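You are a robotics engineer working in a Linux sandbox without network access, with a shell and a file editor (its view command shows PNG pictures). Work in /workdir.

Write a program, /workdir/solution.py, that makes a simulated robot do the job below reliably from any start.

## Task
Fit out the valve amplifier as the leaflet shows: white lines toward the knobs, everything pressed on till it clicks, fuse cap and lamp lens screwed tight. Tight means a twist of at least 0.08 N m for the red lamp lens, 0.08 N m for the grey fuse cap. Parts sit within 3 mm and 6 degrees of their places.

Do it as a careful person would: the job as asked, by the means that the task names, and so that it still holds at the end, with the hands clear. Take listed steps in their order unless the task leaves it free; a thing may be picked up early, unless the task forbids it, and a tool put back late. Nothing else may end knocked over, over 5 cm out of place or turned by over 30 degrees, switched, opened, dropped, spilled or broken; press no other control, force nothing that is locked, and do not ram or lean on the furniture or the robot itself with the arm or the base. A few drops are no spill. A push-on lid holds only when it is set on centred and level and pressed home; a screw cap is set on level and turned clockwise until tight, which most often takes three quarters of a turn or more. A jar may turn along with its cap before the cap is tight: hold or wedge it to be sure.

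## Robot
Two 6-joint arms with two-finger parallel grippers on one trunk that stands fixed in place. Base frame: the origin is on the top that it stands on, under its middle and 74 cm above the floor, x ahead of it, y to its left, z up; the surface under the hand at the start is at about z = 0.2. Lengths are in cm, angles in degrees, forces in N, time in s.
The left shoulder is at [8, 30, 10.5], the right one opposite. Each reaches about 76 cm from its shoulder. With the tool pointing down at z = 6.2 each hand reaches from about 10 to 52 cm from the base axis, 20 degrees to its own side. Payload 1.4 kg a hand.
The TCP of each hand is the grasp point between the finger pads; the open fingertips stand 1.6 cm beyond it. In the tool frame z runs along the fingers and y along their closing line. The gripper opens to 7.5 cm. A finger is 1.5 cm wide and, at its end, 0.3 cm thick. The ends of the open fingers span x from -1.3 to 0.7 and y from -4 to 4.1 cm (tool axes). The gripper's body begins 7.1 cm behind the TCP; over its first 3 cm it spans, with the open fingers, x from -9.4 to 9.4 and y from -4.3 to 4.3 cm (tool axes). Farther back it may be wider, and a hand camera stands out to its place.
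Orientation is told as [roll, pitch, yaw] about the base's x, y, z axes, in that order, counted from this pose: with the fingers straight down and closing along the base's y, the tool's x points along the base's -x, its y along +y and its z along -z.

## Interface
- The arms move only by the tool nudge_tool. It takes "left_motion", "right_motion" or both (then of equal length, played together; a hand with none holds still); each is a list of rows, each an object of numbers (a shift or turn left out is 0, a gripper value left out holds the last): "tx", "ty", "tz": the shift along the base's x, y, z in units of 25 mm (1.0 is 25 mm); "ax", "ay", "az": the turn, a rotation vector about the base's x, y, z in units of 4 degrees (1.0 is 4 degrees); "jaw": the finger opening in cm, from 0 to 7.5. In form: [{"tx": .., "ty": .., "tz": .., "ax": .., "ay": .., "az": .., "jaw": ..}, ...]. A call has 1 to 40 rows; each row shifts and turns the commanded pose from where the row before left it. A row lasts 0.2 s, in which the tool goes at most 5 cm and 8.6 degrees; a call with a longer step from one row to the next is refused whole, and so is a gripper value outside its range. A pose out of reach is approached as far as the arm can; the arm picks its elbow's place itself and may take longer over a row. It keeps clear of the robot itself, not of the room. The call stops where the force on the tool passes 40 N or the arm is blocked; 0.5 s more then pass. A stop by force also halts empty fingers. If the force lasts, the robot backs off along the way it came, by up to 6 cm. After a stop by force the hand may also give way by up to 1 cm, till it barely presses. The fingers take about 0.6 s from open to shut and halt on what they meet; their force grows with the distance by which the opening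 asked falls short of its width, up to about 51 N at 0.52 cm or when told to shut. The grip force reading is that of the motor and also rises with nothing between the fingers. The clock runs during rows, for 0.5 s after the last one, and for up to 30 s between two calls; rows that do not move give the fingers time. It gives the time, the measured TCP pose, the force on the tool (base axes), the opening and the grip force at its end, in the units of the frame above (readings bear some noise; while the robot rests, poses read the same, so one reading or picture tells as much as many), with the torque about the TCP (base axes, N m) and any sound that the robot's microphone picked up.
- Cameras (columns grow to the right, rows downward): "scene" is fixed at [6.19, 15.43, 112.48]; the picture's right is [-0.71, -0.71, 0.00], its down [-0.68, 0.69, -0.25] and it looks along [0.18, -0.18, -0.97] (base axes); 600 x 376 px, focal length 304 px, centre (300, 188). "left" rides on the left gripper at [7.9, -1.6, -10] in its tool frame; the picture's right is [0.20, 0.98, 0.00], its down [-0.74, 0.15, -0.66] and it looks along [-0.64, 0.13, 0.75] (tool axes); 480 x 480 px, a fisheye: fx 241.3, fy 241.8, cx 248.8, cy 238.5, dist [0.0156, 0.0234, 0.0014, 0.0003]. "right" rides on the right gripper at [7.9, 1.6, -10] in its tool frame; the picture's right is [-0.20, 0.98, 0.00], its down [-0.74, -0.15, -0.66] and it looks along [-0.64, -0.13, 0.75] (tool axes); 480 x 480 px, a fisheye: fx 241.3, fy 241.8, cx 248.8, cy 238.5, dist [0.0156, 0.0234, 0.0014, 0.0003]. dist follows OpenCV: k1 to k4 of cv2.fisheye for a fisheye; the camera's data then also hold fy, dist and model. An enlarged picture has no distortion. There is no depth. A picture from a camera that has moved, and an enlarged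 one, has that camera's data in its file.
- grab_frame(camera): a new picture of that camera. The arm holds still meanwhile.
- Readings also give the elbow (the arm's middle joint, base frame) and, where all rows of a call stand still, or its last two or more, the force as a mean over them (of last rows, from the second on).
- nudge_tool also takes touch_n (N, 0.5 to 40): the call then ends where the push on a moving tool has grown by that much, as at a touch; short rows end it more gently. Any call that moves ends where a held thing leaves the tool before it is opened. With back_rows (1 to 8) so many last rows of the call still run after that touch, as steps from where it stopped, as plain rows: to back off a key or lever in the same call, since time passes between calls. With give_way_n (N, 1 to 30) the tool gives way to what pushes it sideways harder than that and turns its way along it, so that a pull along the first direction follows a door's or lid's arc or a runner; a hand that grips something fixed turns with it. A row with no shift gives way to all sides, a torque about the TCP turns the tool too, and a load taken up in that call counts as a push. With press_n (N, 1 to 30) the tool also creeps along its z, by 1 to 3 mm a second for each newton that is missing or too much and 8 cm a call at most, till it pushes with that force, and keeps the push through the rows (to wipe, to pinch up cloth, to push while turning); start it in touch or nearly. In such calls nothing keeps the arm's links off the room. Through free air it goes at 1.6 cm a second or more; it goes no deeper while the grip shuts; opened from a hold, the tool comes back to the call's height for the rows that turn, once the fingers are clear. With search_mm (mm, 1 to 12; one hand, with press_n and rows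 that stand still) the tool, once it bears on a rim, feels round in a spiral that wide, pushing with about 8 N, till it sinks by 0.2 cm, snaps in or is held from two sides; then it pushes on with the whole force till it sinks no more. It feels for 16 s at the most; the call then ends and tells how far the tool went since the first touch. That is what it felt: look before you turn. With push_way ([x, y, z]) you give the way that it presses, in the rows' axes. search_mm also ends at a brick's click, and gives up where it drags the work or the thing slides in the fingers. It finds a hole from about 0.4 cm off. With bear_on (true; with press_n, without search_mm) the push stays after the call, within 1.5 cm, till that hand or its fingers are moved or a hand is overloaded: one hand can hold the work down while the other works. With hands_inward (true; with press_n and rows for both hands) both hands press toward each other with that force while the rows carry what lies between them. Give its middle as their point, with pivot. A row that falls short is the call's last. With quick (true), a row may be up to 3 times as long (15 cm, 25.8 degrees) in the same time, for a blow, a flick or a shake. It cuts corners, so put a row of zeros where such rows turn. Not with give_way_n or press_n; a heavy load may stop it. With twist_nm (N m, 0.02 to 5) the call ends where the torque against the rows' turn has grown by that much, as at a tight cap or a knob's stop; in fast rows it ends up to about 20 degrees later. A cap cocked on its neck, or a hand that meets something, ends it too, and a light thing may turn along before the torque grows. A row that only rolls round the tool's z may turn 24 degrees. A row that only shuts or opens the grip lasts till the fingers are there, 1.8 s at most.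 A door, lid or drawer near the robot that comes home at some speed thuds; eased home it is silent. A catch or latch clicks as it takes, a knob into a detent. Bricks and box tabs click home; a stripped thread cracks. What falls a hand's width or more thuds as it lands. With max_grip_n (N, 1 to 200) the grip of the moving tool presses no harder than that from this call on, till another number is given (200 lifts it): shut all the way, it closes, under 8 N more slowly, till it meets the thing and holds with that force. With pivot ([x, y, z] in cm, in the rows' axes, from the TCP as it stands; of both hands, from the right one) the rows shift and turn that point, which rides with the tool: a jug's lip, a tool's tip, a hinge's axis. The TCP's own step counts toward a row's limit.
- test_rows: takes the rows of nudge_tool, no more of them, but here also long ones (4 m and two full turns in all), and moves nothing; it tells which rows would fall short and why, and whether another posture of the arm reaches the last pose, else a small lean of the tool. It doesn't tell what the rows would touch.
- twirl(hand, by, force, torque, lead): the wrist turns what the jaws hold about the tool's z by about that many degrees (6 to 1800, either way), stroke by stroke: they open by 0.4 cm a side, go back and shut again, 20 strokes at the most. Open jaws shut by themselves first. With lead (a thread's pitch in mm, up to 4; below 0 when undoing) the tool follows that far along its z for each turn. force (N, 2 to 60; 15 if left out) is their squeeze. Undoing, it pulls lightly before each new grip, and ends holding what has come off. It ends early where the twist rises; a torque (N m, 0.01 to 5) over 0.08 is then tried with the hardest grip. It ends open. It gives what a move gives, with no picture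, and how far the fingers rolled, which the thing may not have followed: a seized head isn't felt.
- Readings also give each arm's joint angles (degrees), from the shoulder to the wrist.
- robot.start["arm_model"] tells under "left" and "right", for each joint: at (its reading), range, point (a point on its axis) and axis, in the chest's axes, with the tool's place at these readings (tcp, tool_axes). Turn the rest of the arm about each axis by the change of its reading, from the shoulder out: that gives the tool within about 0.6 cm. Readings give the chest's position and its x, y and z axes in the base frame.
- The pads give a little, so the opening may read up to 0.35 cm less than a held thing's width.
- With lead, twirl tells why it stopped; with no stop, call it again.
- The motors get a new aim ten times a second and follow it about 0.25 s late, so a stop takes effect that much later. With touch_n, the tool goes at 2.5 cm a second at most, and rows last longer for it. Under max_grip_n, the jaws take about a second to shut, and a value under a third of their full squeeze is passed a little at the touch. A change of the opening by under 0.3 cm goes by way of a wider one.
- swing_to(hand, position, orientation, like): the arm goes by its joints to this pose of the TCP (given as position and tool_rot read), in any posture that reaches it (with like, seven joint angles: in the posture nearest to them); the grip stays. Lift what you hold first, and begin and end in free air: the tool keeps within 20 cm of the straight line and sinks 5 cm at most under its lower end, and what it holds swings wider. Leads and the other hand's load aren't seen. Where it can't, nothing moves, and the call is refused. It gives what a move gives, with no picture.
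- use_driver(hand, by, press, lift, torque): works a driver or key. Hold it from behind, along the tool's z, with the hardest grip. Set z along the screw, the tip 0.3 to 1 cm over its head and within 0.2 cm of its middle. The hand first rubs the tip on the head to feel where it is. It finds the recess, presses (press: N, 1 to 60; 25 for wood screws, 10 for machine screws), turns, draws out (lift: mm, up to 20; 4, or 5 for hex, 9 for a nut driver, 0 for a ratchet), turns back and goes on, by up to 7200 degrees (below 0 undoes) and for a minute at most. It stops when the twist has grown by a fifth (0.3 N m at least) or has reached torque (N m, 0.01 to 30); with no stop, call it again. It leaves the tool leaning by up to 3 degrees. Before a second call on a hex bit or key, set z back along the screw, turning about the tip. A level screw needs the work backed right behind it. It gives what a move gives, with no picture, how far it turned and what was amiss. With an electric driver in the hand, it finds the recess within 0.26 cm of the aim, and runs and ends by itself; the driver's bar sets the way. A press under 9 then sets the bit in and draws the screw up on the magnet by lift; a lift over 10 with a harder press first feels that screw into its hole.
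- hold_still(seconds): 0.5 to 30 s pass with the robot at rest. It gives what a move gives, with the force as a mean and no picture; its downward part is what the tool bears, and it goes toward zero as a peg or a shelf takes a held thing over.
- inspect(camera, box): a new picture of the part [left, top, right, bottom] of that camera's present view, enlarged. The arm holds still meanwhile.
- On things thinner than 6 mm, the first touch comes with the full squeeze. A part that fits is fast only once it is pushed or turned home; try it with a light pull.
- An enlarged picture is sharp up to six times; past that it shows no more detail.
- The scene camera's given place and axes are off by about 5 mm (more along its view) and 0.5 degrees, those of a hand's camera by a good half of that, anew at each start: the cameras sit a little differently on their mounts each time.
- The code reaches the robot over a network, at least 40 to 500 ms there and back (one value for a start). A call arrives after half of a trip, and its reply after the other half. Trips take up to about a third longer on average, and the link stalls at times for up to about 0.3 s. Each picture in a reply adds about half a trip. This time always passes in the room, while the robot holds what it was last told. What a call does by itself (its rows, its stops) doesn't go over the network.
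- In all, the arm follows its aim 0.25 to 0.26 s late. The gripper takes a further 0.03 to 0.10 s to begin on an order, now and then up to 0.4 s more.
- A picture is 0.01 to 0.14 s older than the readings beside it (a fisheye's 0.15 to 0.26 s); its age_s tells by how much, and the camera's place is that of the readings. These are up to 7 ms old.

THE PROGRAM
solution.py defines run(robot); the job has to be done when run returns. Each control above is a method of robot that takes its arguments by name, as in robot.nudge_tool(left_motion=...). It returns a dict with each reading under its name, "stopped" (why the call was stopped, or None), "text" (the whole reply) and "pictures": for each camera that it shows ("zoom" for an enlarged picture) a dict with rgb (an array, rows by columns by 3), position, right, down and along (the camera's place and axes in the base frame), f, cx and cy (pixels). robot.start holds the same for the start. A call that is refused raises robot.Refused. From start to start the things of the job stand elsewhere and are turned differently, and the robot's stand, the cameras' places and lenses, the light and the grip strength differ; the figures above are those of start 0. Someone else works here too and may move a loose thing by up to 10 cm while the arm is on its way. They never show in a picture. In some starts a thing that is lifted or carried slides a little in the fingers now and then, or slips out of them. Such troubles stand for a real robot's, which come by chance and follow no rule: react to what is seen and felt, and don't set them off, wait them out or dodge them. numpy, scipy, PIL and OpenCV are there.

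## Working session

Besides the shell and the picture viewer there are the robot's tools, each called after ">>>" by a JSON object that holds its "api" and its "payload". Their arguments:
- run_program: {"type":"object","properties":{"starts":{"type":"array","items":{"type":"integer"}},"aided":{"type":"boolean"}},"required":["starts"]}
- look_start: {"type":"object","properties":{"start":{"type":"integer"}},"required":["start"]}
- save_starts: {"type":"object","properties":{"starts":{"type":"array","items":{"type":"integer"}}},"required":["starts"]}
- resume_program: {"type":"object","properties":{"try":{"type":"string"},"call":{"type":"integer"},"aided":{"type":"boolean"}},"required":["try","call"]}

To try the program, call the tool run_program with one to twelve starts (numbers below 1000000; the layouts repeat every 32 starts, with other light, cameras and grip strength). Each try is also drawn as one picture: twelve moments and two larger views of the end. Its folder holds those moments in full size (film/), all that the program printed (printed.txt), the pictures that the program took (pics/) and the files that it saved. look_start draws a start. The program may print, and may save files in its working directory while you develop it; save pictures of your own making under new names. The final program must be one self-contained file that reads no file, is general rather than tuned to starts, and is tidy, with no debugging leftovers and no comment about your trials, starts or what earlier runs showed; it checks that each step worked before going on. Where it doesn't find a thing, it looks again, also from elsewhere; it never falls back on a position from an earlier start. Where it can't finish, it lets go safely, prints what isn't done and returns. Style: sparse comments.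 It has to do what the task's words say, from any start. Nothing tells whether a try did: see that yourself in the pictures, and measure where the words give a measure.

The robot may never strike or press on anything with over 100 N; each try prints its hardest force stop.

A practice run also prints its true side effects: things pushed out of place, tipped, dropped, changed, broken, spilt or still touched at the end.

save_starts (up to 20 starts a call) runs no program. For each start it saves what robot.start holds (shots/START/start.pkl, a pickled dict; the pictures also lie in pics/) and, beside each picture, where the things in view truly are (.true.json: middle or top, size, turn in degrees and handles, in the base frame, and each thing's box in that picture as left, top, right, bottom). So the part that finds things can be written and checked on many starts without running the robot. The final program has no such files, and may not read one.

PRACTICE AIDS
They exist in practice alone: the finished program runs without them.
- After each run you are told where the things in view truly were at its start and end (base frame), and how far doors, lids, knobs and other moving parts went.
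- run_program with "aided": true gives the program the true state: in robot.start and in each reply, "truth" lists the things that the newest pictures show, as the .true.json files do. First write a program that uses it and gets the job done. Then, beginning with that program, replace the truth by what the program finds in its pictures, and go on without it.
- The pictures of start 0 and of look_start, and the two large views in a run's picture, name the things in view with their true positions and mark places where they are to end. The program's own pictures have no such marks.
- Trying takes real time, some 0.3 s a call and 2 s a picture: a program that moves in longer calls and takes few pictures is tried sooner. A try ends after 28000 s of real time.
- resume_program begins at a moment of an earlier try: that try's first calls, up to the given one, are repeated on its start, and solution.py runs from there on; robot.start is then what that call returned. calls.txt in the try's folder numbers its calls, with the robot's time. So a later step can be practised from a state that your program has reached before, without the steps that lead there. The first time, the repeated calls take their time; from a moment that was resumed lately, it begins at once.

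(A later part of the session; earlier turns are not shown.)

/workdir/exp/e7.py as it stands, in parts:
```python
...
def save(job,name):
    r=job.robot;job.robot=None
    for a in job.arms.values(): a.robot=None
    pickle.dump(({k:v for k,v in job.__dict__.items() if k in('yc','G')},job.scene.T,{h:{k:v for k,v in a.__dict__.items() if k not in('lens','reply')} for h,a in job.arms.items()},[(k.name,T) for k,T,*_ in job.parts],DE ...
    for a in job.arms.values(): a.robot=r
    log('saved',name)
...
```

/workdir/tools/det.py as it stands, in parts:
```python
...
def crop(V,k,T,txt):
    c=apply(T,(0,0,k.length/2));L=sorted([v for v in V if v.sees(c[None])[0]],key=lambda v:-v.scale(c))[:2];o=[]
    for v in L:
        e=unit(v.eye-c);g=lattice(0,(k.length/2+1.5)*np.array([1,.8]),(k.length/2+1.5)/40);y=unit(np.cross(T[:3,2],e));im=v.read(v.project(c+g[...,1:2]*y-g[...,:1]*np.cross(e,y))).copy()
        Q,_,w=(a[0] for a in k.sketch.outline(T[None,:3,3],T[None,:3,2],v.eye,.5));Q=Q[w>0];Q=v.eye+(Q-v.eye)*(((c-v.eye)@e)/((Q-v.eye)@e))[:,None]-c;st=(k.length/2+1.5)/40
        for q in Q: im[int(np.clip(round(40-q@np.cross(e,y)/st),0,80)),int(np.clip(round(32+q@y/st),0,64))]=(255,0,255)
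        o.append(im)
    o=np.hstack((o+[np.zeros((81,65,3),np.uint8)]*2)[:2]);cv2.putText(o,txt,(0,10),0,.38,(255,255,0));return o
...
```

View /workdir/runs/039_start177/film.png

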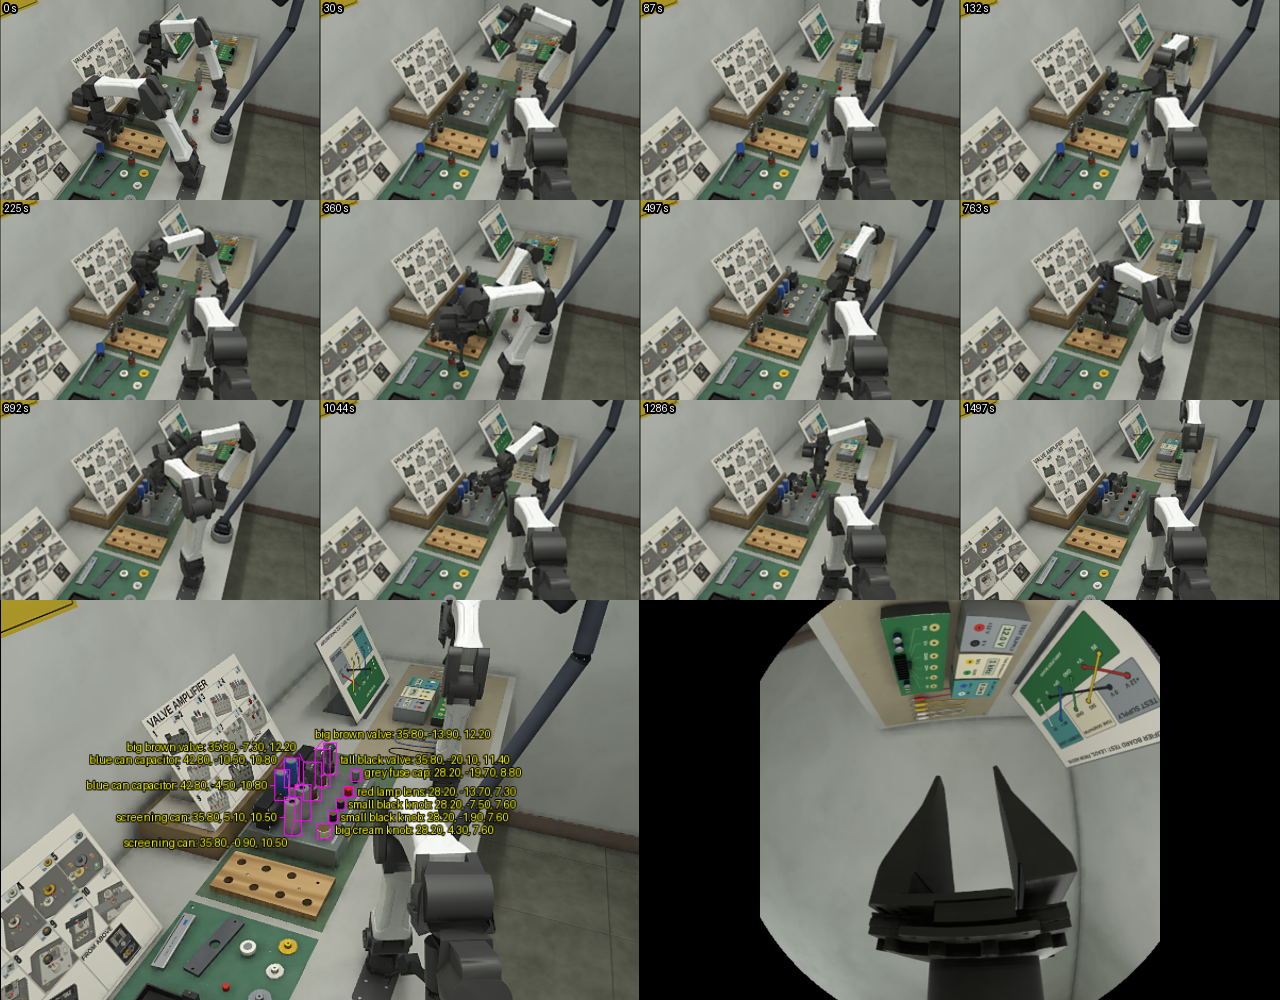

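```bash
cd /workdir; rm -f /tmp/a.png; ls runs/039_start177/pics/*.png | tr '\n' ' ' | cut -c1-3000 | sed 's#runs/039_start177/pics/##g'; python3 - <<'E'
from PIL import Image
import glob
fs=['runs/039_start177/film/04_225s.png','runs/039_start177/film/05_360s.png']
ims=[Image.open(f).convert('RGB') for f in fs]
print(ims[0].size)
W,H=ims[0].size
out=Image.new('RGB',(1200,600))
for i,im in enumerate(ims):
    out.paste(im.crop((int(W*.2),int(H*.55),int(W*.48),H)).resize((600,600),Image.LANCZOS),(600*i,0))
out.save('/tmp/a.png')
E
cat tools/v.py | head -30; sed -n 1,60p exp/trace.py | cut -c1-260
```

```text
000_left.png 000_right.png 000_scene.png 007_scene.png 008_zoom.png 009_zoom.png 013_right.png 016_right.png 020_right.png 023_right.png 027_right.png 030_right.png 034_right.png 037_right.png 043_left.png 046_left.png 050_left.png 053_left.png 057_left.png 061_left.png 064_left.png 068_left.png 072_zoom.png 073_zoom.png 074_zoom.png 075_zoom.png 076_zoom.png 077_zoom.png 078_zoom.png 082_zoom.png 083_zoom.png 084_zoom.png 089_zoom.png 090_zoom.png 093_zoom.png 097_zoom.png 098_zoom.png 101_zoom.png 105_zoom.png 106_zoom.png 109_zoom.png 115_zoom.png 121_zoom.png 122_zoom.png 123_zoom.png 127_zoom.png 130_zoom.png 133_zoom.png 137_zoom.png 140_zoom.png 143_zoom.png 146_zoom.png 150_zoom.png 163_zoom.png 166_zoom.png 176_zoom.png 177_zoom.png 178_zoom.png 181_zoom.png 185_zoom.png 198_zoom.png 206_zoom.png 209_zoom.png 214_zoom.png 226_zoom.png 229_zoom.png 238_zoom.png 241_zoom.png 255_zoom.png 265_zoom.png 268_zoom.png 278_zoom.png 279_zoom.png 280_zoom.png 283_zoom.png 288_zoom.png 291_zoom.png 300_zoom.png 303_zoom.png 307_zoom.png 319_zoom.png 320_zoom.png 323_zoom.png r
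(640, 400)
from dsv import *
ims=[]
for n in sys.argv[1:]:
    tag,k,T0,V,truth,yc=case(n);proof,T,sh=redo(tag,k,T0,V)
    for v,s in zip(V,sh):
        ims.append(draw(k,T,v,s,'%s %.2f L%.2f'%(n,proof,likeness(k,T,V,sh)),380))
mont(ims,'/tmp/a.png',3)

YC={0: -7.5, 1: -12.5, 2: -2.5, 3: -12.5, 4: -12.5, 5: 2.5, 6: -22.5, 7: -2.5, 8: -2.5, 9: -22.5, 10: 2.5, 11: -7.5, 12: -2.5, 13: -22.5, 14: -12.5, 15: -22.5, 16: -2.5, 17: -7.5, 18: -2.5, 19: -22.5, 20: -2.5, 21: -7.5, 22: -32.5, 23:0, 24: 2.5, 25: -2.5, 26:
SN=dict(zip([k.name for k in (CAPACITOR,SMALL,TALL,BIG,CAN,CAP,LENS,BIG_KNOB,KNOB,FUSE)],'C r T B can cap lens K k f'.split()))
def F(v,d=2): return '['+' '.join(('%.*f'%(d,x)).replace('0.','.',int(abs(x)<.995)) for x in np.ravel(v))+']'
def D6(d): return F(d[:3])+F(d[3:],1)
def terr(k,T):
    c=apply(T,(0,0,k.length/2));L=[t for t in DEV.get('last') or [] if t['name'] in NAMES and NAMES[t['name']].name==k.name]
    if not L: return ''
    o=np.array([35,YC[DEV['start']%32],0]);t=min(L,key=lambda t:np.linalg.norm(t['centre']-o-c))
    s=' ERR'+F(c-(t['centre']-o),1)+' tilt%d/%d'%(round(math.degrees(math.acos(min(1,T[2,2])))),t.get('tilt') or 0)
    if k.line and T[2,2]>.9: s+=' yaw%.0f'%wrap(math.degrees(math.atan2(T[1,0],T[0,0]))-t['yaw']+90)
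    return s
def where(k,T): return SN[k.name]+('?' if T is None else F(apply(T,(0,0,k.length/2)),1)+('' if T[2,2]>.9 else 'L%d'%math.degrees(math.atan2(T[1,2],T[0,2]))))
def gtxt(G): return 'turn%.0f tilt%.0f h%.1f'%(wrap(math.degrees(math.atan2(-G[0,1],G[1,1]))-180),math.degrees(math.atan2(-G[2,0],-G[2,2])),apply(G,PAD)[2])
def keep(tag,views,*a):
    if DEV.get('keep',True):
        with open('views.pkl','ab') as f: pickle.dump((DEV['n'],tag,[pack(v) for v in views],a,DEV.get('last')),f)
def hook(owner,name,before=None,after=None):
    f=owner[name] if isinstance(owner,dict) else getattr(owner,name)
    def g(*a,**kw):
        c=before(*a,**kw) if before else None
        r=f(*a,**kw)
        if after: after(r,c,*a,**kw)
        return r
    owner.__setitem__(name,g) if isinstance(owner,dict) else setattr(owner,name,g)
KINDS=(CAPACITOR,SMALL,TALL,BIG,CAN,CAP,LENS,BIG_KNOB,KNOB,FUSE)
def _align(r,c,shape,views,T,known,reaches,spacing=.2):
    who=sys._getframe(2).f_code.co_name
    if who=='examine': return
    if who=='prove': DEV['share']=r[1];return
    k=next((k for k in KINDS if k.shape is shape),None)
    if who in('aimed_views','register'): log('    reg',F(r[0][:3,3]-T[:3,3]),'%.2f'%r[1],'way',F(unit(views[0].eye-T[:3,3]),1));keep('reg',views,T,r);return
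    log('   ',who,len(views),D6(difference(T,r[0])),'%.2f'%r[1],'sh',*[F(s) for s in r[2]],terr(k,r[0]));keep(who,views,k.name,T,r)
def _like(r,c,k,T,views,shifts):
    who=sys._getframe(2).f_code.co_name
    DEV['like']=r
def _scr(r,c,k,T,views,*a):
    who=c or sys._getframe(2).f_code.co_name
    log('   ',who,len(views),where(k,T) if who=='verify' else D6(difference(T,r[1])),'proof %.2f (%d/%d)'%(r[0],100*DEV['share'],100*DEV['like']),'sh',*[F(s) for s in r[2]],terr(k,r[1]));keep(who,views,k.name,T,r)
def _exam(r,c,k,T,views):
    DEV.setdefault('scores',{})[r[1].tobytes()]=r[0]
def _ident0(self,views,cells,fallen):
    keep('identify',views,cells,fallen,self.arms[0].stand,list(DEV['truth'].values()),[(p.kind.name,p.T) for p in self.parts]);return [p for p in self.parts if p.T is None]
def _ident(r,c,self,*a):
    last=DEV.get('last');DEV['last']=list(DEV['truth'].values());o=[]
    for p in c:
        e='' if p.T is None else terr(p.kind,p.T)
        o.append(where(p.kind,p.T)+('' if p.T is None else '%.2f'%DEV['scores'].get(p.T.tobytes(),0))+(e if e and max(abs(float(x)) for x in e[5:e.index(']')].split())>.6 else ''))
    DEV['last']=last;log('  FOUND',*o)
def _insert(r,c,self):
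    berth=c.berth
    if not berth: return
    if not berth.kind: return log('  RACKED',where(c.kind,c.T))
    if not c.kind.line and DEV.get('last'): self.overlook(c.middle,5)
    log('  IN',SN[c.kind.name],c.fitted)
    for t in DEV.get('last') or []:
        if t['name'] in NAMES and NAMES[t['name']].name==berth.kind.name:
            d=np.array(t['centre'])-[35,YC[DEV['start']%32],0]-apply(berth.T,(0,0,berth.kind.length/2))
            if np.linalg.norm(d)<2.5: log('  SEATED',SN[berth.kind.name],F(d,1),'yaw',wrap(t['yaw']+90) if berth.kind.line else '','tilt',t.get('tilt'),'fitted',c.fitted)
def trace():
```

View /tmp/a.png

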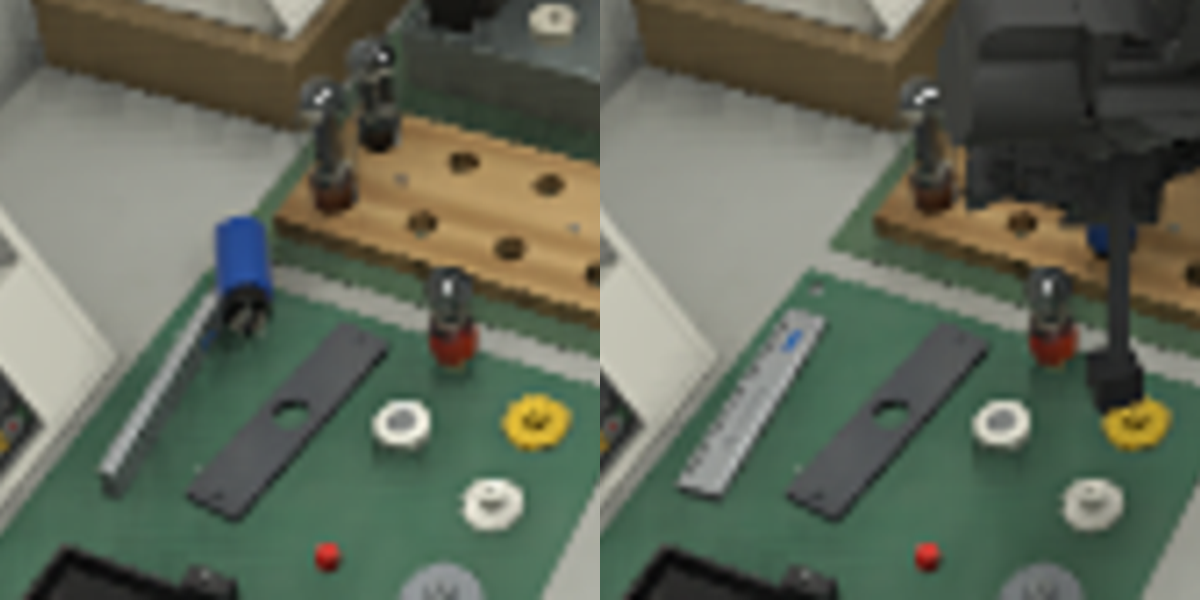

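```bash
cd /workdir; rm -f /tmp/a.png; python3 - <<'E'
from PIL import Image
fs=['runs/039_start177/pics/%d_zoom.png'%i for i in (178,181,185)]
out=Image.new('RGB',(1350,450))
for i,f in enumerate(fs): out.paste(Image.open(f).convert('RGB').resize((450,450)),(450*i,0))
out.save('/tmp/a.png')
E
ls -d runs/*_start17 runs/*_start81 runs/*_start113 runs/*_start145 2>/dev/null; grep -H "pick C\[1[0-2]" runs/*_start{17,81,113,145}/log.txt | cut -c1-200; sed -n 60,140p exp/trace.py | cut -c1-240
```

```text
runs/008_start17
runs/010_start17
runs/015_start17
runs/016_start17
runs/017_start17
runs/018_start17
runs/019_start17
runs/028_start81
runs/034_start145
runs/028_start81/log.txt:[264 367s p107]  pick C[11.5 38.2 1.9]L-54 left turn150 tilt130 h5.9 jaw+2.4 cost 27.3 RELAY
runs/034_start145/log.txt:[153 226s p55]  pick C[11.6 38.1 1.9]L-55 left turn160 tilt100 h6.9 jaw+1.3 cost 25.9 RELAY
def trace():
    G=globals()
    hook(G,'align',after=_align);hook(G,'likeness',after=_like);hook(G,'examine',after=_exam);hook(G,'scrutinise',after=_scr);hook(G,'prove',after=lambda r,c,*a:sys._getframe(2).f_code.co_name=='pick' and _scr(r,'pick',*a))
    hook(Scout,'identify',_ident0,_ident)
    hook(Station,'survey',lambda s,*a:DEV['truth'].clear(),lambda r,c,s,cells,v:log('  survey',len(cells),len(r)))
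    hook(Station,'find_rack',None,lambda r,c,s:log('rack',D6(difference(FUSE_HOLE,s.fuse_hole))))
    hook(Station,'calibrate',None,lambda r,c,s,arm:log('cal',arm.hand,len(arm.sights)))
    hook(Scout,'study',lambda s,p:log(' study',where(p.kind,p.T)))
    hook(Part,'find_line',None,lambda r,c,p,v,T:p.kind.line and log('    line',r[1],'%.1f'%wrap(rotvec((inv(T)@r[0])[:3,:3])[2]),'unseen',p.unseen.sum(),terr(p.kind,r[0]).split(' ')[-1]))
    hook(Planner,"plan",None,lambda r,c,s,p:DEV.__setitem__('plan','%.1f%s'%(r[0][0],' RELAY' if r[1] else '')))
    hook(Job,'pick',lambda s,p,arm,G,jaw:log(' pick',where(p.kind,p.T),arm.hand,gtxt(G),'jaw+%.1f'%(jaw-2*p.kind.radius),'cost',DEV['plan']))
    hook(Job,'grip',None,lambda r,c,s,arm,*a:log('  grip',arm.gap,bool(r)))
    hook(Job,'put_down',lambda s,r:s.hold.part,lambda r,c,*a:log(' put down',where(c.kind,c.T)))
    hook(Job,'plan_seat',None,lambda r,c,s:log('  seat',r[0] and (r[0].name+F(r[0].place[:2],0)+'%.0f'%difference(r[0].T,r[1])[5]),gtxt(inv(s.hold.held))))
    hook(Job,'press',lambda s,*a:DEV.__setitem__('press',[]),lambda r,c,*a:log('  press',r,*DEV['press']))
    def _push(r,c,arm,T,point,force=None):
        fr=sys._getframe(2).f_locals
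        if 'height' in fr: DEV['press'].append('%s:%.2f'%('dip' if force is None else '%d'%-force[2],fr['height']()))
    hook(Arm,'push',None,_push);hook(Arm,'dip',None,_push)
    hook(Arm,'home_in',lambda *a:DEV['n'],lambda r,c,arm,T,pt,*a:r>1.9 and log('    home %d %.1f'%(DEV['n']-c,r),D6(difference(T@pose(p=pt),arm.tool@pose(p=pt))),F(arm.q,0)))
    hook(Arm,'sweep',None,lambda r,c,arm,q,f,**kw:kw and log('    stroke',r,5*int(np.abs(q-arm.q).sum(1).argmin()),'of',5*len(q)-5,kw['twist_nm'],arm.gap,'Mz',arm.reply[arm.hand+'_moment'][2]))
    hook(Job,'insert',lambda s:s.hold.part,_insert)
    def _rec(s,e):
        log(' SNAG',e,'@',*['%s:%d'%(f.name,f.lineno) for f in traceback.extract_tb(e.__traceback__) if f.name!='g'])
        DEV['snags']=DEV.get('snags',0)+(not isinstance(e,Barred))
        if DEV['snags']>MAXSNAG or os.path.exists('/tmp/stop'): raise Stuck('dev cap')
    hook(Job,'recover',_rec)
    hook(Job,'rake',lambda s,p:log(' RAKE',where(p.kind,p.T)))
    hook(Arm,'home_in',None,lambda r,c,arm,T,pt,*a:sys._getframe(2).f_code.co_name=='slide' and log('    trail',F(apply(T,pt),1),D6(difference(T@pose(p=pt),arm.tool@pose(p=pt))),arm.gap))
class Spy2(Spy):
    def __getattr__(self,k):
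        f=Spy.__getattr__(self,k)
        def g(**kw):
            r=f(**kw)
            for t in (r.get('truth') or []) if r['pictures'] else []: DEV['truth'][(t['name'],)+tuple(np.round(np.array(t['centre'])))]=t
            return r
        return g
def snapshot(job,k):
    A=[{a:b for a,b in arm.__dict__.items() if a not in('robot','reply')} for arm in job.arms]
    P=[(p.T,p.fitted,p.berth and LEAFLET.index(p.berth),p.unseen) for p in job.parts]
    pickle.dump((k,DEV['n'],A,P,(pack(job.scene),job.fuse_hole@inv(FUSE_HOLE),DEV['casts'])),open('state%02d.pkl'%k,'wb'))
def restore(job,path):
    k,DEV['n'],A,P,(sc,rack,casts)=pickle.load(open(path,'rb'));job.scene=unpack(sc);job.unknown=[]
    for arm,d in zip(job.arms,A): arm.__dict__.update(d)
    for p,(T,f,b,u) in zip(job.parts,P): p.T,p.fitted,p.berth,p.unseen=T,f,None if b is None else LEAFLET[b],u
    job.body=body_solids(job.arms[0].stand,False);globals()['sight_rack']=lambda v:rack;job.find_rack();DEV['n']-=0
    for a,c in zip(job.arms,casts): a.lens.cast=c
    return k
def run(robot):
    DEV['start']=int(os.getcwd().split('start')[-1].split('_')[0]);trace();spy=Spy2(robot)
    if RESUME: spy.start=dict(robot.start,pictures=pickle.load(open('/workdir/shots/0/start.pkl','rb'))['pictures'])
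    job=Job(spy);first=0;skip=set()
    for a in job.arms: a.lens=unpack(pack(a.lens))
    try:
        if RESUME: first=restore(job,RESUME)
        else: job.prepare()
        for k,berth in enumerate(LEAFLET):
            if k<first or k not in STEPS or k in skip: continue
            log('STEP',k,SN[berth.kind.name],'cpu%.0f real%.0f'%(time.process_time(),time.time()-DEV['t0']))
            lens=[a.lens for a in job.arms];DEV['casts']=[l.cast for l in lens]
            for a in job.arms: del a.lens
            if not job.hold: snapshot(job,k)
            for a,l in zip(job.arms,lens): a.lens=l
            DEV['snags']=0
            try: job.persist(lambda: job.fit(berth), lambda: job.done(berth))
            except (Snag,Stuck) as e:
                log('FAILED',k,e);DEV['snags']=0;job.withdraw();job.empty_hand()
                if berth.kind is SMALL: skip.add(k+2)
            if os.path.exists('/tmp/stop') or time.time()-DEV['t0']>MAXREAL: break
    except Exception: log('CRASH',repr(sys.exc_info()[1]),*['%s:%d'%(f.name,f.lineno) for f in traceback.extract_tb(sys.exc_info()[2]) if f.name!='g'])
    job.finish();log('END',[SN[b.kind.name] for b in LEAFLET if not any(p.fitted and p.berth is b for p in job.parts)],'cpu%.0f real%.0f'%(time.process_time(),time.time()-DEV['t0']))
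RESUME=None;STEPS=range(15);MAXSNAG=7;MAXREAL=5400grep: runs/*_start113/log.txt: No such file or directory
```

View /tmp/a.png

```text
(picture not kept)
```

```bash
cd /workdir; cat src/arm.py
```

```text
class Snag(Exception):
    """A step did not go as it should."""


class Barred(Snag):
    """The robot would refuse a move."""


class Stuck(Exception):
    """The job can't go on."""


class Gone(Snag):
    """A part is not where it was."""

    def __init__(self, part):
        super().__init__("the %s is not where it was" % part.kind.name)
        self.part = part


LAG = np.array([0.42, 1.1, 1.3, 1.25, 1.05, 0.85])  # degrees by which friction keeps a joint behind its aim
PLAY = np.array([0.135, 0.04, 0.03, 0.04, 0.1, 0.09])
CHOICES = np.array([[k >> j & 1 for j in range(6)] for k in range(1, 64)])
EFFORT = np.array([0.7, 0.7, 0.6, 0.45, 0.4, 0.35])  # about the cm that a degree of each joint moves the hand
STIFFNESS = np.radians([80, 80, 80, 10, 10, 10])  # N m a degree
# An arm's errors: six joint offsets, then shift and turn of its camera, then of its foot.
ERROR_MEAN = np.r_[0, 0.8, -0.65, 0, 0, 0, 0, 0, -0.15, 0, 0, 0, 0, 0, -0.5, 0, -0.8, 0]
ERROR_SPREAD = np.r_[0.9, 0.45, 0.5, 3, 3, 3, [0.3] * 3, [0.2] * 3, 1.3, 0.5, 0.4, 0.4, 0.5, 0.01]
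BODY = body_solids(np.eye(4), wide=True)
NO_LOAD = np.zeros((0, 4))


def read_pose(reply, hand):
    R = Rotation.from_euler("xyz", reply[hand + "_tool_rot"], degrees=True).as_matrix()
    return pose(R @ TOOL_DOWN, reply[hand + "_position"])


def difference(A, B):
    """Shift and turn that lead from pose A to pose B."""
    return np.concatenate([B[..., :3, 3] - A[..., :3, 3], rotvec(B[..., :3, :3] @ np.swapaxes(A[..., :3, :3], -1, -2))], -1)


def apart(a, b):
    """Distance between postures, about as the hand moves."""
    return np.linalg.norm((b - a) * EFFORT, axis=-1)


class Arm:
    """One arm: what its readings say, where it truly is, and how to move it."""

    def __init__(self, robot, hand):
        self.robot, self.hand = robot, hand
        self.lens = View(robot.start["pictures"][hand])
        self.told_mount = inv(read_pose(robot.start, hand)) @ self.lens.told
        self.stand, self.parked = np.eye(4), RAISED
        self.sights, self.barred, self.margins = [], np.zeros((0, 6)), np.zeros(0)
        self.jaw, self.clicks, self.daring = 7.5, 0, 0.5
        self.load = NO_LOAD
        self.links, self.stick = np.zeros(6), np.array([LAG, LAG])
        self.note(robot.start)
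        self.aim, self.drift = self.q.copy(), np.inf
        self.set_error(ERROR_MEAN)

    def note(self, reply):
        hand = self.hand
        self.reply, self.gap = reply, reply[hand + "_finger_gap"]
        self.clicks += any(line.startswith("heard") and "snap" in line for line in reply.get("text", "").splitlines())
        q = from_reading(hand, reply[hand + "_joint angles"])
        weight = np.repeat([2.0, 1.0], 3)
        miss = difference(fk(hand, q), read_pose(reply, hand)) * weight
        self.q = q + np.linalg.lstsq(np.r_[jacobian(hand, q) * weight[:, None], np.eye(6)], np.r_[miss, np.zeros(6)], rcond=None)[0]
        self.links = np.clip(self.links, self.q - PLAY, self.q + PLAY)  # the angles beyond the gears' play
        return reply

    def set_error(self, x):
        self.error, self.offset = x, x[:6]
        self.mount = nudged(self.told_mount, x[6:12])
        foot = pose(p=(SHOULDER_X, SIDE[self.hand] * SHOULDER_Y, SHOULDER_Z))
        self.base, self.shoulder = self.stand @ nudged(foot, x[12:]) @ inv(foot), (self.stand @ foot)[:3, 3]

    def pose_at(self, q):
        return self.base @ fk(self.hand, q + self.offset)

    @property
    def tool(self):
        return self.pose_at(self.links)

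    def joints_for(self, T):
        q, margin = ik(self.hand, inv(self.base) @ T)
        q, span = q - self.offset, limits(self.hand)
        return q, np.minimum(margin + 2, np.minimum(q - span[:, 0], span[:, 1] - q).min(-1))

    def learn(self, view, places):
        """Refits the arm's errors with one more view whose true pose is known from the given landmarks."""
        seen = view.project(places).ravel()
        J = np.stack([view.project(places, nudged(view.T, d)).ravel() - seen for d in np.eye(6) * 0.01], 1) / 0.01
        spread = np.linalg.inv(J.T @ J / 0.08 ** 2 + np.eye(6) * 0.01) + np.diag(np.repeat([0.03, 0.07], 3) ** 2)
        self.sights.append((self.links, view.T, np.linalg.inv(np.linalg.cholesky(spread))))
        q, T, white = map(np.array, zip(*self.sights))

        def misfit(x):
            self.set_error(x)
            return np.r_[(white @ difference(T, self.pose_at(q) @ self.mount)[..., None]).ravel(), (x - ERROR_MEAN) / ERROR_SPREAD]
        self.set_error(least_squares(misfit, self.error, loss="soft_l1", f_scale=2.0, x_scale=ERROR_SPREAD).x)

    def balls(self, q, base, jaw=None, load=None):
        T, joints = chain(self.hand, q)
        T = base @ T
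        own = np.r_[hand_balls(self.hand, self.jaw if jaw is None else jaw), self.load if load is None else load]
        centres, radii = link_balls(apply(base, joints))
        return np.concatenate([own[:, :3] @ T[:, :3, :3].transpose(0, 2, 1) + T[:, None, :3, 3], centres], 1), np.r_[own[:, 3], radii]

    def body_room(self, q, **hand):
        """How far the arm stays from the robot's body, and the camera from the upper arm, going by the readings."""
        T, joints = chain(self.hand, q)
        way, eye = unit(joints[:, 1] - joints[:, 0]), T[:, :3] @ self.mount[:, 3] - joints[:, 0]
        camera = np.linalg.norm(eye - way * np.clip((eye * way).sum(1, keepdims=True), 0, UPPER), axis=1) - 7.3
        return np.minimum(clearance(*self.balls(q, np.eye(4), **hand), BODY) + self.daring, camera)

    def leeway(self, q, **hand):
        """The body room that is left beyond what the robot has refused in like postures."""
        refused = self.margins * (1 - (apart(q[:, None], self.barred) / 16) ** 2)
        return self.body_room(q, **hand) - refused.max(1, initial=0)

    def solids(self, girth=7.0, q=None, load=True):
        T, joints = chain(self.hand, (self.q if q is None else q) + self.offset)
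        T, joints, y = self.base @ T, apply(self.base, joints), -1.7 * SIDE[self.hand]
        hand = [box((-10, -4.6, -22), (1.2, 4.6, -6), T), box((0, y - 2.2, -13), (10.6, y + 2.2, -8.8), T)]
        load = [Solid(T @ pose(p=ball[:3]), [ball[3]] * 2) for ball in self.load if load]
        return [rod(a, b, girth) for a, b in zip(joints, joints[1:])] + hand + self.fingers(T) + load

    def faces(self, T, P):
        """Which points lie well within the camera's field, clear of the fingers, for each tool pose."""
        way = unit((P - (T @ self.mount)[:, None, :3, 3]) @ T[:, :3, :3])
        return (way @ self.mount[:3, 2] > 0.68) & (way[..., 0] > -0.42)

    def look(self, place=None, half=None):
        """A picture of the hand camera: all of it, or enlarged about a place."""
        T = self.tool @ self.mount
        if place is None:
            return View(self.robot.grab_frame(camera=self.hand)["pictures"][self.hand], T)
        uv = self.lens.project(place, T)
        size = float(np.clip(self.lens.f[0] * math.atan2(half, np.linalg.norm(place - T[:3, 3])), 40, 120))
        uv = np.clip(uv, size, 480 - size)
        frame_box = [float(v) for v in np.r_[uv - size, uv + size]]
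        return View(self.robot.inspect(camera=self.hand, box=frame_box)["pictures"]["zoom"], T)

    def rows(self, aims, jaw):
        T = fk(self.hand, np.r_[[self.aim], aims])
        steps = difference(T[:-1], T[1:]) / np.repeat([2.5, 4.0], 3)
        rows = [dict(zip(("tx", "ty", "tz", "ax", "ay", "az"), map(float, step))) for step in steps]
        if jaw is not None:
            rows[0]["jaw"] = self.jaw = float(np.clip(jaw, 0, 7.5))
        return {self.hand + "_motion": rows}

    def bar(self, reply, aims):
        """Notes the aims that the robot refuses as too near its body; tells whether there are any."""
        refusal = re.search(r"row ([\d, ]+) \(row \d+: the arm would meet the (robot|other)", reply["text"])
        if refusal:
            q = aims[[min(int(row), len(aims)) - 1 for row in refusal[1].split(",")]]
            q = q[(refusal[2] == "robot") | (self.body_room(q, load=NO_LOAD) < 2.5)]
        if refusal and len(q):
            again = np.minimum((apart(q[:, None], self.barred) < 2).sum(1), 4)
            self.barred = np.r_[self.barred, q]
            self.margins = np.r_[self.margins, np.maximum(self.body_room(q, load=NO_LOAD), 0) + 0.2 * (1 + again)]
        return bool(refusal)

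    def bounded(self, aims):
        span = limits(self.hand)
        return np.clip(aims, span[:, 0] + 0.2, span[:, 1] - 0.2)

    def vet(self, aims):
        """Asks the robot about a way that passes near its body."""
        aims = self.bounded(aims)[::-math.ceil(len(aims) / 40)][::-1]
        if self.leeway(aims).min() < 2.5 and self.bar(self.robot.test_rows(**self.rows(aims, self.jaw)), aims):
            raise Barred("the %s arm would come too near the robot's body" % self.hand)

    def follow(self, aims, jaw=None, **options):
        """Plays joint aims as rows; tells whether all of them ran."""
        aims = np.array(self.spaced([self.aim] + list(self.bounded(aims)), 4.8, 8.4))
        for at in range(0, len(aims), 40):
            part = aims[at:at + 40]
            reply = self.note(self.robot.nudge_tool(**self.rows(part, jaw), **options))
            moved = np.ptp(np.r_[[self.aim], part], axis=0) > 4
            self.aim, self.drift = part[-1], self.drift + len(part)
            self.links = np.where(moved, self.q - np.clip(self.aim - self.q, -PLAY, PLAY), self.links)
            if self.bar(reply, part) or reply["stopped"] or "out of reach" in reply["text"]:
                self.aim, self.drift = self.q.copy(), np.inf
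                if len(self.load) and "left the tool" in str(reply["stopped"]):
                    raise Snag("a part has slipped from the %s hand" % self.hand)
                return False
        return True

    def wait(self, rows=1, jaw=None, **options):
        return self.follow([self.aim] * rows, jaw, **options)

    def anchor(self, rows=1000):
        """Gives the motors a known aim again, after a call that ended on its own or after so many rows."""
        if self.drift < rows:
            return
        T = fk(self.hand, self.q)
        angles = Rotation.from_matrix(T[:3, :3] @ TOOL_DOWN).as_euler("xyz", degrees=True)
        aim = self.q.copy()
        try:
            self.note(self.robot.swing_to(hand=self.hand, position=[float(v) for v in T[:3, 3]],
                                          orientation=[float(v) for v in angles], like=to_reading(self.hand, aim)))
            self.aim, self.drift = aim, np.inf if self.reply["stopped"] else 0
        except self.robot.Refused:
            pass

    def spaced(self, path, pace, turn):
        """Joint aims along a path, so spaced that no row exceeds the pace (cm) or the turn (degrees)."""
        aims = []
        for a, b in zip(path, path[1:]):
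            fine = np.linspace(a, b, 41)
            T = fk(self.hand, fine)
            d = difference(T[:-1], T[1:])
            rows = np.maximum(np.linalg.norm(d[:, :3], axis=1) / pace, np.linalg.norm(d[:, 3:], axis=1) / turn)
            rows = np.r_[0, np.cumsum(np.maximum(rows, np.abs(b - a).max() / 40 / (1.5 * turn)) + 1e-9)]
            marks = np.interp(np.linspace(0, rows[-1], math.ceil(rows[-1]) + 1)[1:], rows, np.linspace(0, 1, 41))
            aims += [a + m * (b - a) for m in marks]
        return aims

    def travel(self, path, jaw=None):
        self.anchor(120)
        end = path[-1] + LAG * np.clip(path[-1] - path[-2], -0.8, 0.8)
        aims = self.spaced([self.aim] + list(path[1:-1]) + [end], 4.2, 8.2)
        self.vet(aims)
        if not self.follow(aims, jaw):
            raise Snag("the %s arm was stopped on its way" % self.hand)

    def line(self, A, B, pace, beyond=2.0):
        """Joint angles along the straight way between two tool poses; they may pass their limits by so many degrees."""
        d = difference(A, B)
        count = max(1, math.ceil(np.linalg.norm(d[:3]) / pace), math.ceil(np.linalg.norm(d[3:]) / 3))
        q, margin = self.joints_for(np.array([nudged(A, d * k / count) for k in range(count + 1)]))
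        if margin[1:].min() < -beyond:
            raise Snag("out of the %s arm's reach" % self.hand)
        return q

    def lead(self, q):
        """Aims that make the joints pass through the angles q[1:] in spite of their friction."""
        ahead = np.clip(self.aim - self.q, -LAG * 1.3, LAG * 1.3)
        aims, rest = [], q[0].copy()
        for b in q[1:]:
            moving = np.abs(b - rest) > 0.08
            ahead = np.where(moving, np.sign(b - rest) * (LAG * 0.85 + PLAY), ahead)
            rest = np.where(moving, b, rest)
            aims.append(b + ahead)
        return aims

    def glide(self, T, pace=1.0, **options):
        return self.follow(self.lead(self.line(self.tool, T, pace)), **options)

    def pulse(self, want):
        """Overcomes the friction of some joints for a moment, so that they slip by about the wanted degrees."""
        way, before = np.sign(want), self.q
        side = (want > 0).astype(int), np.arange(6)
        kick = self.stick[side] + np.minimum(1.3 * np.abs(want), np.abs(want) + 0.2)
        easy = (self.stick[1] - self.stick[0]) / 2
        rest = before + np.where(way == 0, np.clip(self.aim - before, easy - 0.5 * LAG, easy + 0.5 * LAG), easy + want + 0.2 * way * LAG)
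        if not self.follow([np.where(way == 0, rest, before + way * kick), rest]):
            if self.reply["stopped"]:
                raise Snag("the %s arm was stopped" % self.hand)
            self.anchor()
            return False
        went = way * (self.q - before)
        change = np.where(went < 0.03, 0.16 * LAG + 0.6 * np.abs(want), 0.7 * (np.abs(want) - went))
        self.stick[side] = np.clip(self.stick[side] + np.abs(way) * np.clip(change, -0.4 * LAG, 0.5 * LAG), -0.3 * LAG, 3 * LAG)
        return True

    def home_in(self, T, point, slack, tries=14):
        """Works the tool toward a pose till its point is within the slack: (aside, up, tilt, turn)."""
        slack = np.array(slack, float)[[0, 0, 1, 2, 2, 3]]
        for left in range(tries, -1, -1):
            miss = difference(self.tool @ pose(p=point), T @ pose(p=point)) / slack
            worst = max(np.hypot(*miss[:2]), abs(miss[2]), np.hypot(*miss[3:5]), abs(miss[5]))
            if worst < 1 + 0.08 * (tries - left) or not left:
                return worst
            J = jacobian(self.hand, self.links + self.offset, point)
            J = np.kron(np.eye(2), self.base[:3, :3]) @ J / slack[:, None]
            steps = np.linalg.pinv(J * CHOICES[:, None]) @ miss * CHOICES
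            scatter = ((0.07 + 0.3 * np.abs(steps)) ** 2 * CHOICES) @ (J ** 2).sum(0) + 0.02 * CHOICES.sum(1)
            want = steps[np.argmin(((steps @ J.T - miss) ** 2).sum(1) + 0.35 * scatter)]
            if not self.pulse(np.where(want == 0, 0, want + self.links + np.sign(want) * PLAY - self.q)):
                return self.home_in(T, point, slack[[0, 2, 3, 5]], 0)

    def yielding(self, point, force):
        """How far the aims must lie from the joints for a point of the tool to push with a force."""
        J = jacobian(self.hand, self.links + self.offset, point)[:3]
        return np.degrees(J.T @ self.base[:3, :3].T @ force / 100) / STIFFNESS

    def push(self, T, point, force):
        aim = self.joints_for(T)[0] + (self.stick[1] - self.stick[0]) / 2 + self.yielding(point, force)
        return self.follow(np.linspace(self.aim, aim, 4)[1:])

    def feel_about(self):
        """Lets the robot seek the hole under what it holds."""
        self.wait(10, press_n=5, search_mm=9, push_way=[0, 0, -1])
        self.anchor(0)

    def relax(self):
        self.follow(np.linspace(self.aim, self.q + (self.stick[1] - self.stick[0]) / 2, 4)[1:])

    def dip(self, point, depth):
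        """Lowers a point of the tool by the shoulder alone, so that the other joints stay where friction holds them."""
        sink = -depth / jacobian(self.hand, self.q + self.offset, point)[2, 1]
        aims = np.tile(self.aim, (int(abs(depth) / 0.12) + 2, 1))
        aims[:, 1] = self.q[1] + self.stick[1, 1] + np.linspace(0, sink, len(aims))
        self.follow(aims)

    def sweep(self, q, force, **options):
        """Passes through postures while the pads bear down with a force."""
        bias = [np.degrees(jacobian(self.hand, each, PAD)[2] * -force / 100) / STIFFNESS for each in q[1:]]
        return self.follow(np.add(self.lead(q), bias), **options)

    def fingers(self, T=None):
        """Boxes about the fingers, as far as they hide things from a camera."""
        T, y = self.tool if T is None else T, self.gap / 2 - 0.05
        return [Solid(T @ pose(p=(x, side * (y + thick), z)), (wide, thick, long)) for side in (1, -1) for x, z, wide, thick, long in
                ((-0.4, 1.1, 1.15, 0.3, 0.6), (-1.3, -0.5, 2.05, 0.65, 1.0), (-3.2, -4.3, 4.0, 1.5, 2.8))]
```

```bash
cd /workdir; cat src/station.py
```

```text
BLANKET = box((-45, -70, 0), (40, 70, 12.5))  # all that parts not yet found may take up


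def work_area():
    """Places on the table where loose parts may be."""
    P = lattice(np.array([-0.5, 1.0, 0.0]), (34, 47), 2.0).reshape(-1, 3)
    P[:, 2] = ground(P) + 1.4
    return P[np.hypot(P[:, 0], P[:, 1]) < 53]


def swung(arm, turn, lean):
    """The raised posture, turned outward and leaning ahead by so many degrees."""
    return RAISED + (turn * SIDE[arm.hand], lean, -0.7 * lean, 0.3 * lean, 0, 0)


class Station:
    """The robot at its bench: where things are, how to get about and how to look."""

    def __init__(self, robot):
        self.robot, self.rng = robot, np.random.default_rng(1)
        self.arms = [Arm(robot, hand) for hand in SIDE]
        self.scene = View(robot.start["pictures"]["scene"])
        self.body, self.fixed, self.studs, self.parts = [], [], stud_solids(), [Part(berth.kind) for berth in LEAFLET]
        self.unknown, self.way_out, self.rack, self.fuse_hole = [BLANKET], None, [], None

    def other(self, arm):
        return self.arms[arm is self.arms[0]]

    def loose(self, but=None):
        return [s for part in self.parts if part is not but and part.T is not None for s in part.solids()]

    def things(self, but=None):
        return self.fixed + self.studs + self.loose(but)

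    def room(self, arm, q, solids=None, most=6.0, **hand):
        """Clearance of an arm in each of the postures q."""
        if not len(q):
            return np.zeros(0)
        P, radii = arm.balls(q + arm.offset, arm.base, **hand)
        solids = solids or self.things() + self.unknown + self.other(arm).solids()
        return np.min([clearance(P, radii, solids, most), (P[..., 2] - radii).min(1) - MAT, arm.leeway(q, **hand)], 0)

    def go(self, arm, q, jaw=None):
        arm.jaw = arm.jaw if jaw is None else jaw
        solids = self.things() + self.unknown + self.other(arm).solids()
        arm.travel(route(arm.q, q, lambda via: self.room(arm, via, solids), self.rng), jaw)

    def park(self, arm):
        if np.abs(arm.q - arm.parked).max() > 5:
            self.go(arm, arm.parked)

    def stand_clear(self):
        """Raises the arms and swings them out of the scene camera's way."""
        bench = lattice(np.array([35.0, -5, 6]), (15, 36), 3.0).reshape(-1, 3)
        for arm in self.arms:
            arm.parked = max([swung(arm, turn, lean) for turn in (75, 95, 115, 135) for lean in (0, 25, 48)],
                             key=lambda q: in_sight(bench, self.scene.eye, arm.solids(q=q)).mean() - abs(q[0]) / 1500 - q[1] / 600)
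            here = fk(arm.hand, arm.q)
            q, margin = ik(arm.hand, np.array([nudged(here, np.array([0, 0, 12, 0, -lean, 0])) for lean in range(20, 65, 5)]))
            arm.travel([arm.q, q[np.argmax(np.minimum(margin, 3))], RAISED, arm.parked])

    def around(self, place):
        """The parts that may hide what is at a place."""
        known = [part.solids() for part in self.parts if part.T is not None]
        return [s for solids in known if min(s.distance(place[None])[0] for s in solids) > 0 for s in solids]

    def overlook(self, place, half):
        """A picture of the scene camera, enlarged about a place."""
        scene = self.scene
        whole = np.array(scene.rgb.shape[1::-1])
        size = whole * np.clip(half * scene.scale(place) / whole[1], 1 / 12, 0.49)
        uv = np.clip(scene.project(place), size, whole - size)
        frame_box = [float(v) for v in np.clip(np.r_[uv - size, uv + size], 0, np.tile(whole, 2))]
        view = View(self.robot.inspect(camera="scene", box=frame_box)["pictures"]["zoom"], scene.T)
        view.screens = self.fixed + self.arms[0].solids(6.0) + self.arms[1].solids(6.0) + self.around(place)
        view.doubt, view.cast = 0.07, scene.cast
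        return view

    def look(self, arm, place, half):
        view = arm.look(place, half)
        arms = arm.fingers() + arm.solids(5.0)[:2] + self.other(arm).solids(5.0, load=False)
        view.screens = self.fixed + [solid for solid in arms if solid.distance(view.eye[None])[0] > 0] + self.around(place)
        view.cast = arm.lens.cast
        return view

    def find_chassis(self):
        """Places the scene camera and the robot in the bench frame, if the sockets show."""
        scene = self.scene
        for guess in guess_chassis(View(self.robot.grab_frame(camera="scene")["pictures"]["scene"]))[:10]:
            scene.T = inv(guess) @ scene.told
            view = self.overlook(SOCKETS.mean(0), 15)
            told = view.T
            seen = sight_sockets(view, SOCKETS, 2.0, (3, 3))
            if seen and len(seen[0]) >= 5:
                break
        else:
            return False

        def shift(x):
            return pose(spin(2, x[8]), (x[6], x[7], 0))

        def misfit(x):
            pixels = view.project(seen[0], nudged(shift(x) @ told, x)) - seen[1]
            return np.r_[pixels.ravel() / 0.1, x / (0.5, 0.5, 0.8, 0.4, 0.4, 0.4, 20, 20, 20)]
        x = least_squares(misfit, np.zeros(9)).x
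        scene.T, scene.cast = nudged(shift(x) @ scene.T, x), colour_cast(view)
        stand = shift(x) @ inv(guess)
        self.body = body_solids(stand, wide=False)
        for arm in self.arms:
            arm.stand = stand
            arm.set_error(arm.error)
        return True

    def find_rack(self):
        T = sight_rack(self.overlook(RACK_HOLES.mean(0), 17))
        self.fixed = chassis_solids() + [Solid(T @ solid.T, solid.half) for solid in bench_solids()] + self.body
        self.rack = [Berth("the rack", None, RACK_HOLE, place, -1.4, 1.4, hold="rest") for place in apply(T, RACK_HOLES)]
        self.fuse_hole = T @ FUSE_HOLE

    def postures(self, arm, low, high, count):
        """Random postures with the tool in a box, and the camera's pose in each."""
        rng, T = self.rng, np.tile(np.eye(4), (count, 1, 1))
        T[:, :3, :3] = (spin(2, rng.uniform(-180, 180, count)) @ spin(1, -rng.uniform(0, 55, count))
                        @ spin(2, rng.uniform(-120, 120, count)) @ TOOL_DOWN)
        T[:, :3, 3] = rng.uniform(low, high, (count, 3))
        q, margin = arm.joints_for(T)
        return q[margin > 6], T[margin > 6]

    def calibrate(self, arm, count=8):
        """Learns an arm's errors by looking at the empty sockets in postures that differ widely."""
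        for wider in (0, 6, 12, 18):
            q, T = self.postures(arm, (-16, -22 - wider, 16), (9, 22 + wider, 25 + wider / 2), 20000 + 4000 * wider)
            eye = (T @ arm.mount)[:, :3, 3]
            seen = arm.faces(T, SOCKETS) & (unit(eye[:, None] - SOCKETS)[..., 2] > 0.6 - wider / 100)
            q = q[(seen.sum(1) >= 6) & (eye[:, 0] < 6)][:600]
            q = q[self.room(arm, q) > 3]
            if len(q) > 80:
                break
        for _ in range(3):
            if len(q) < count:
                break
            picks = [np.argmin(np.abs(q - np.median(q, 0)).sum(1))]
            while len(picks) < count - len(arm.sights):
                picks.append(np.linalg.norm((q[:, None] - q[picks]) / q.std(0), axis=-1).min(1).argmax())
            todo, q = list(q[picks]), np.delete(q, picks, 0)
            while todo:
                self.go(arm, todo.pop(0))
                arm.wait()
                view = arm.look()
                if len(arm.sights) < 3:
                    face_sockets(view, 10 / (1 + len(arm.sights)))
                seen = sight_sockets(view, SOCKETS, 2.5, (1.5, 4))
                if seen and len(seen[0]) + len(arm.sights) >= 6:
                    arm.learn(view, seen[0])
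                    arm.lens.cast += (colour_cast(view) - arm.lens.cast) / len(arm.sights)
                todo.sort(key=lambda goal: apart(goal, arm.q))
            if len(arm.sights) >= count - 1:
                return
        if len(arm.sights) < 4:
            raise Snag("the %s hand's camera does not find the sockets" % arm.hand)

    def cover(self, look, cells, half):
        """Enlarged pictures from one viewpoint that take in the cells."""
        views, least = [], min(8, len(cells) / 8)
        while len(cells) > least and len(views) < 9:
            beside = np.linalg.norm(cells[:, None] - cells, axis=-1) < 0.9 * half
            group = beside[beside.sum(1).argmax()]
            if group.sum() <= least:
                break
            views.append(look(cells[group].mean(0) + 2 * UP, half))
            cells = cells[~group & ~(views[-1].sees(cells) & views[-1].sees(cells + 5 * UP))]
        return views

    def survey(self, cells, visits):
        """Pictures that show the cells from several sides."""
        cells = cells[clearance(cells[:, None], np.array([0.4]), self.fixed) > 0]
        scene = self.scene
        scene.screens = self.fixed + self.arms[0].solids(5.0) + self.arms[1].solids(5.0)
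        views = self.cover(self.overlook, cells[scene.sees(cells)], 16)
        options = []
        for arm in self.arms:
            q, T = self.postures(arm, cells.min(0) + (-12, -12, 16), cells.max(0) + (8, 12, 30), 5000)
            clear = np.flatnonzero(self.room(arm, q[:260]) > 4)[:120]
            for goal, eye, seen in zip(q[clear], (T[clear] @ arm.mount)[:, :3, 3], arm.faces(T[clear], cells)):
                way = unit(eye - cells)
                worth = seen * np.clip(4 * way[:, 2] - 2, 0, 1) * np.clip((62 - np.linalg.norm(eye - cells, axis=1)) / 20, 0, 1)
                worth[worth > 0] *= in_sight(cells[worth > 0], eye, self.things())
                options.append((arm, goal, way, worth))
        for _ in range(visits if options else 0):
            seen = np.array([view.sees(cells) for view in views] + [np.zeros(len(cells))])
            ways = np.array([unit(view.eye - cells) for view in views] + [cells])
            need = 0.3 ** (seen / np.maximum((seen * ((ways[:, None] * ways).sum(-1) > 0.97)).sum(1), 1)).sum(0)
            gains = [need * worth * np.clip(8 * (1 - (seen * (ways * way).sum(-1)).max(0)), 0, 1) for _, _, way, worth in options]
            best = int(np.argmax([gain.sum() for gain in gains]))
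            arm, goal = options.pop(best)[:2]
            if gains[best].sum() < 0.006 * len(cells) or not options:
                break
            self.reach(arm, goal)
            arm.wait()
            views += self.cover(lambda place, half: self.look(arm, place, half), cells[gains[best] > 0.02], 17)
        return views

    def reach(self, arm, q, jaw=None):
        """Takes an arm to a posture; the other arm makes way if need be."""
        other = self.other(arm)
        if self.room(arm, np.linspace(arm.q, q, 12), other.solids()).min() < 3.5:
            self.park(other)
        try:
            self.go(arm, q, jaw)
        except NoWay:
            self.park(other)
            self.go(arm, q, jaw)
```

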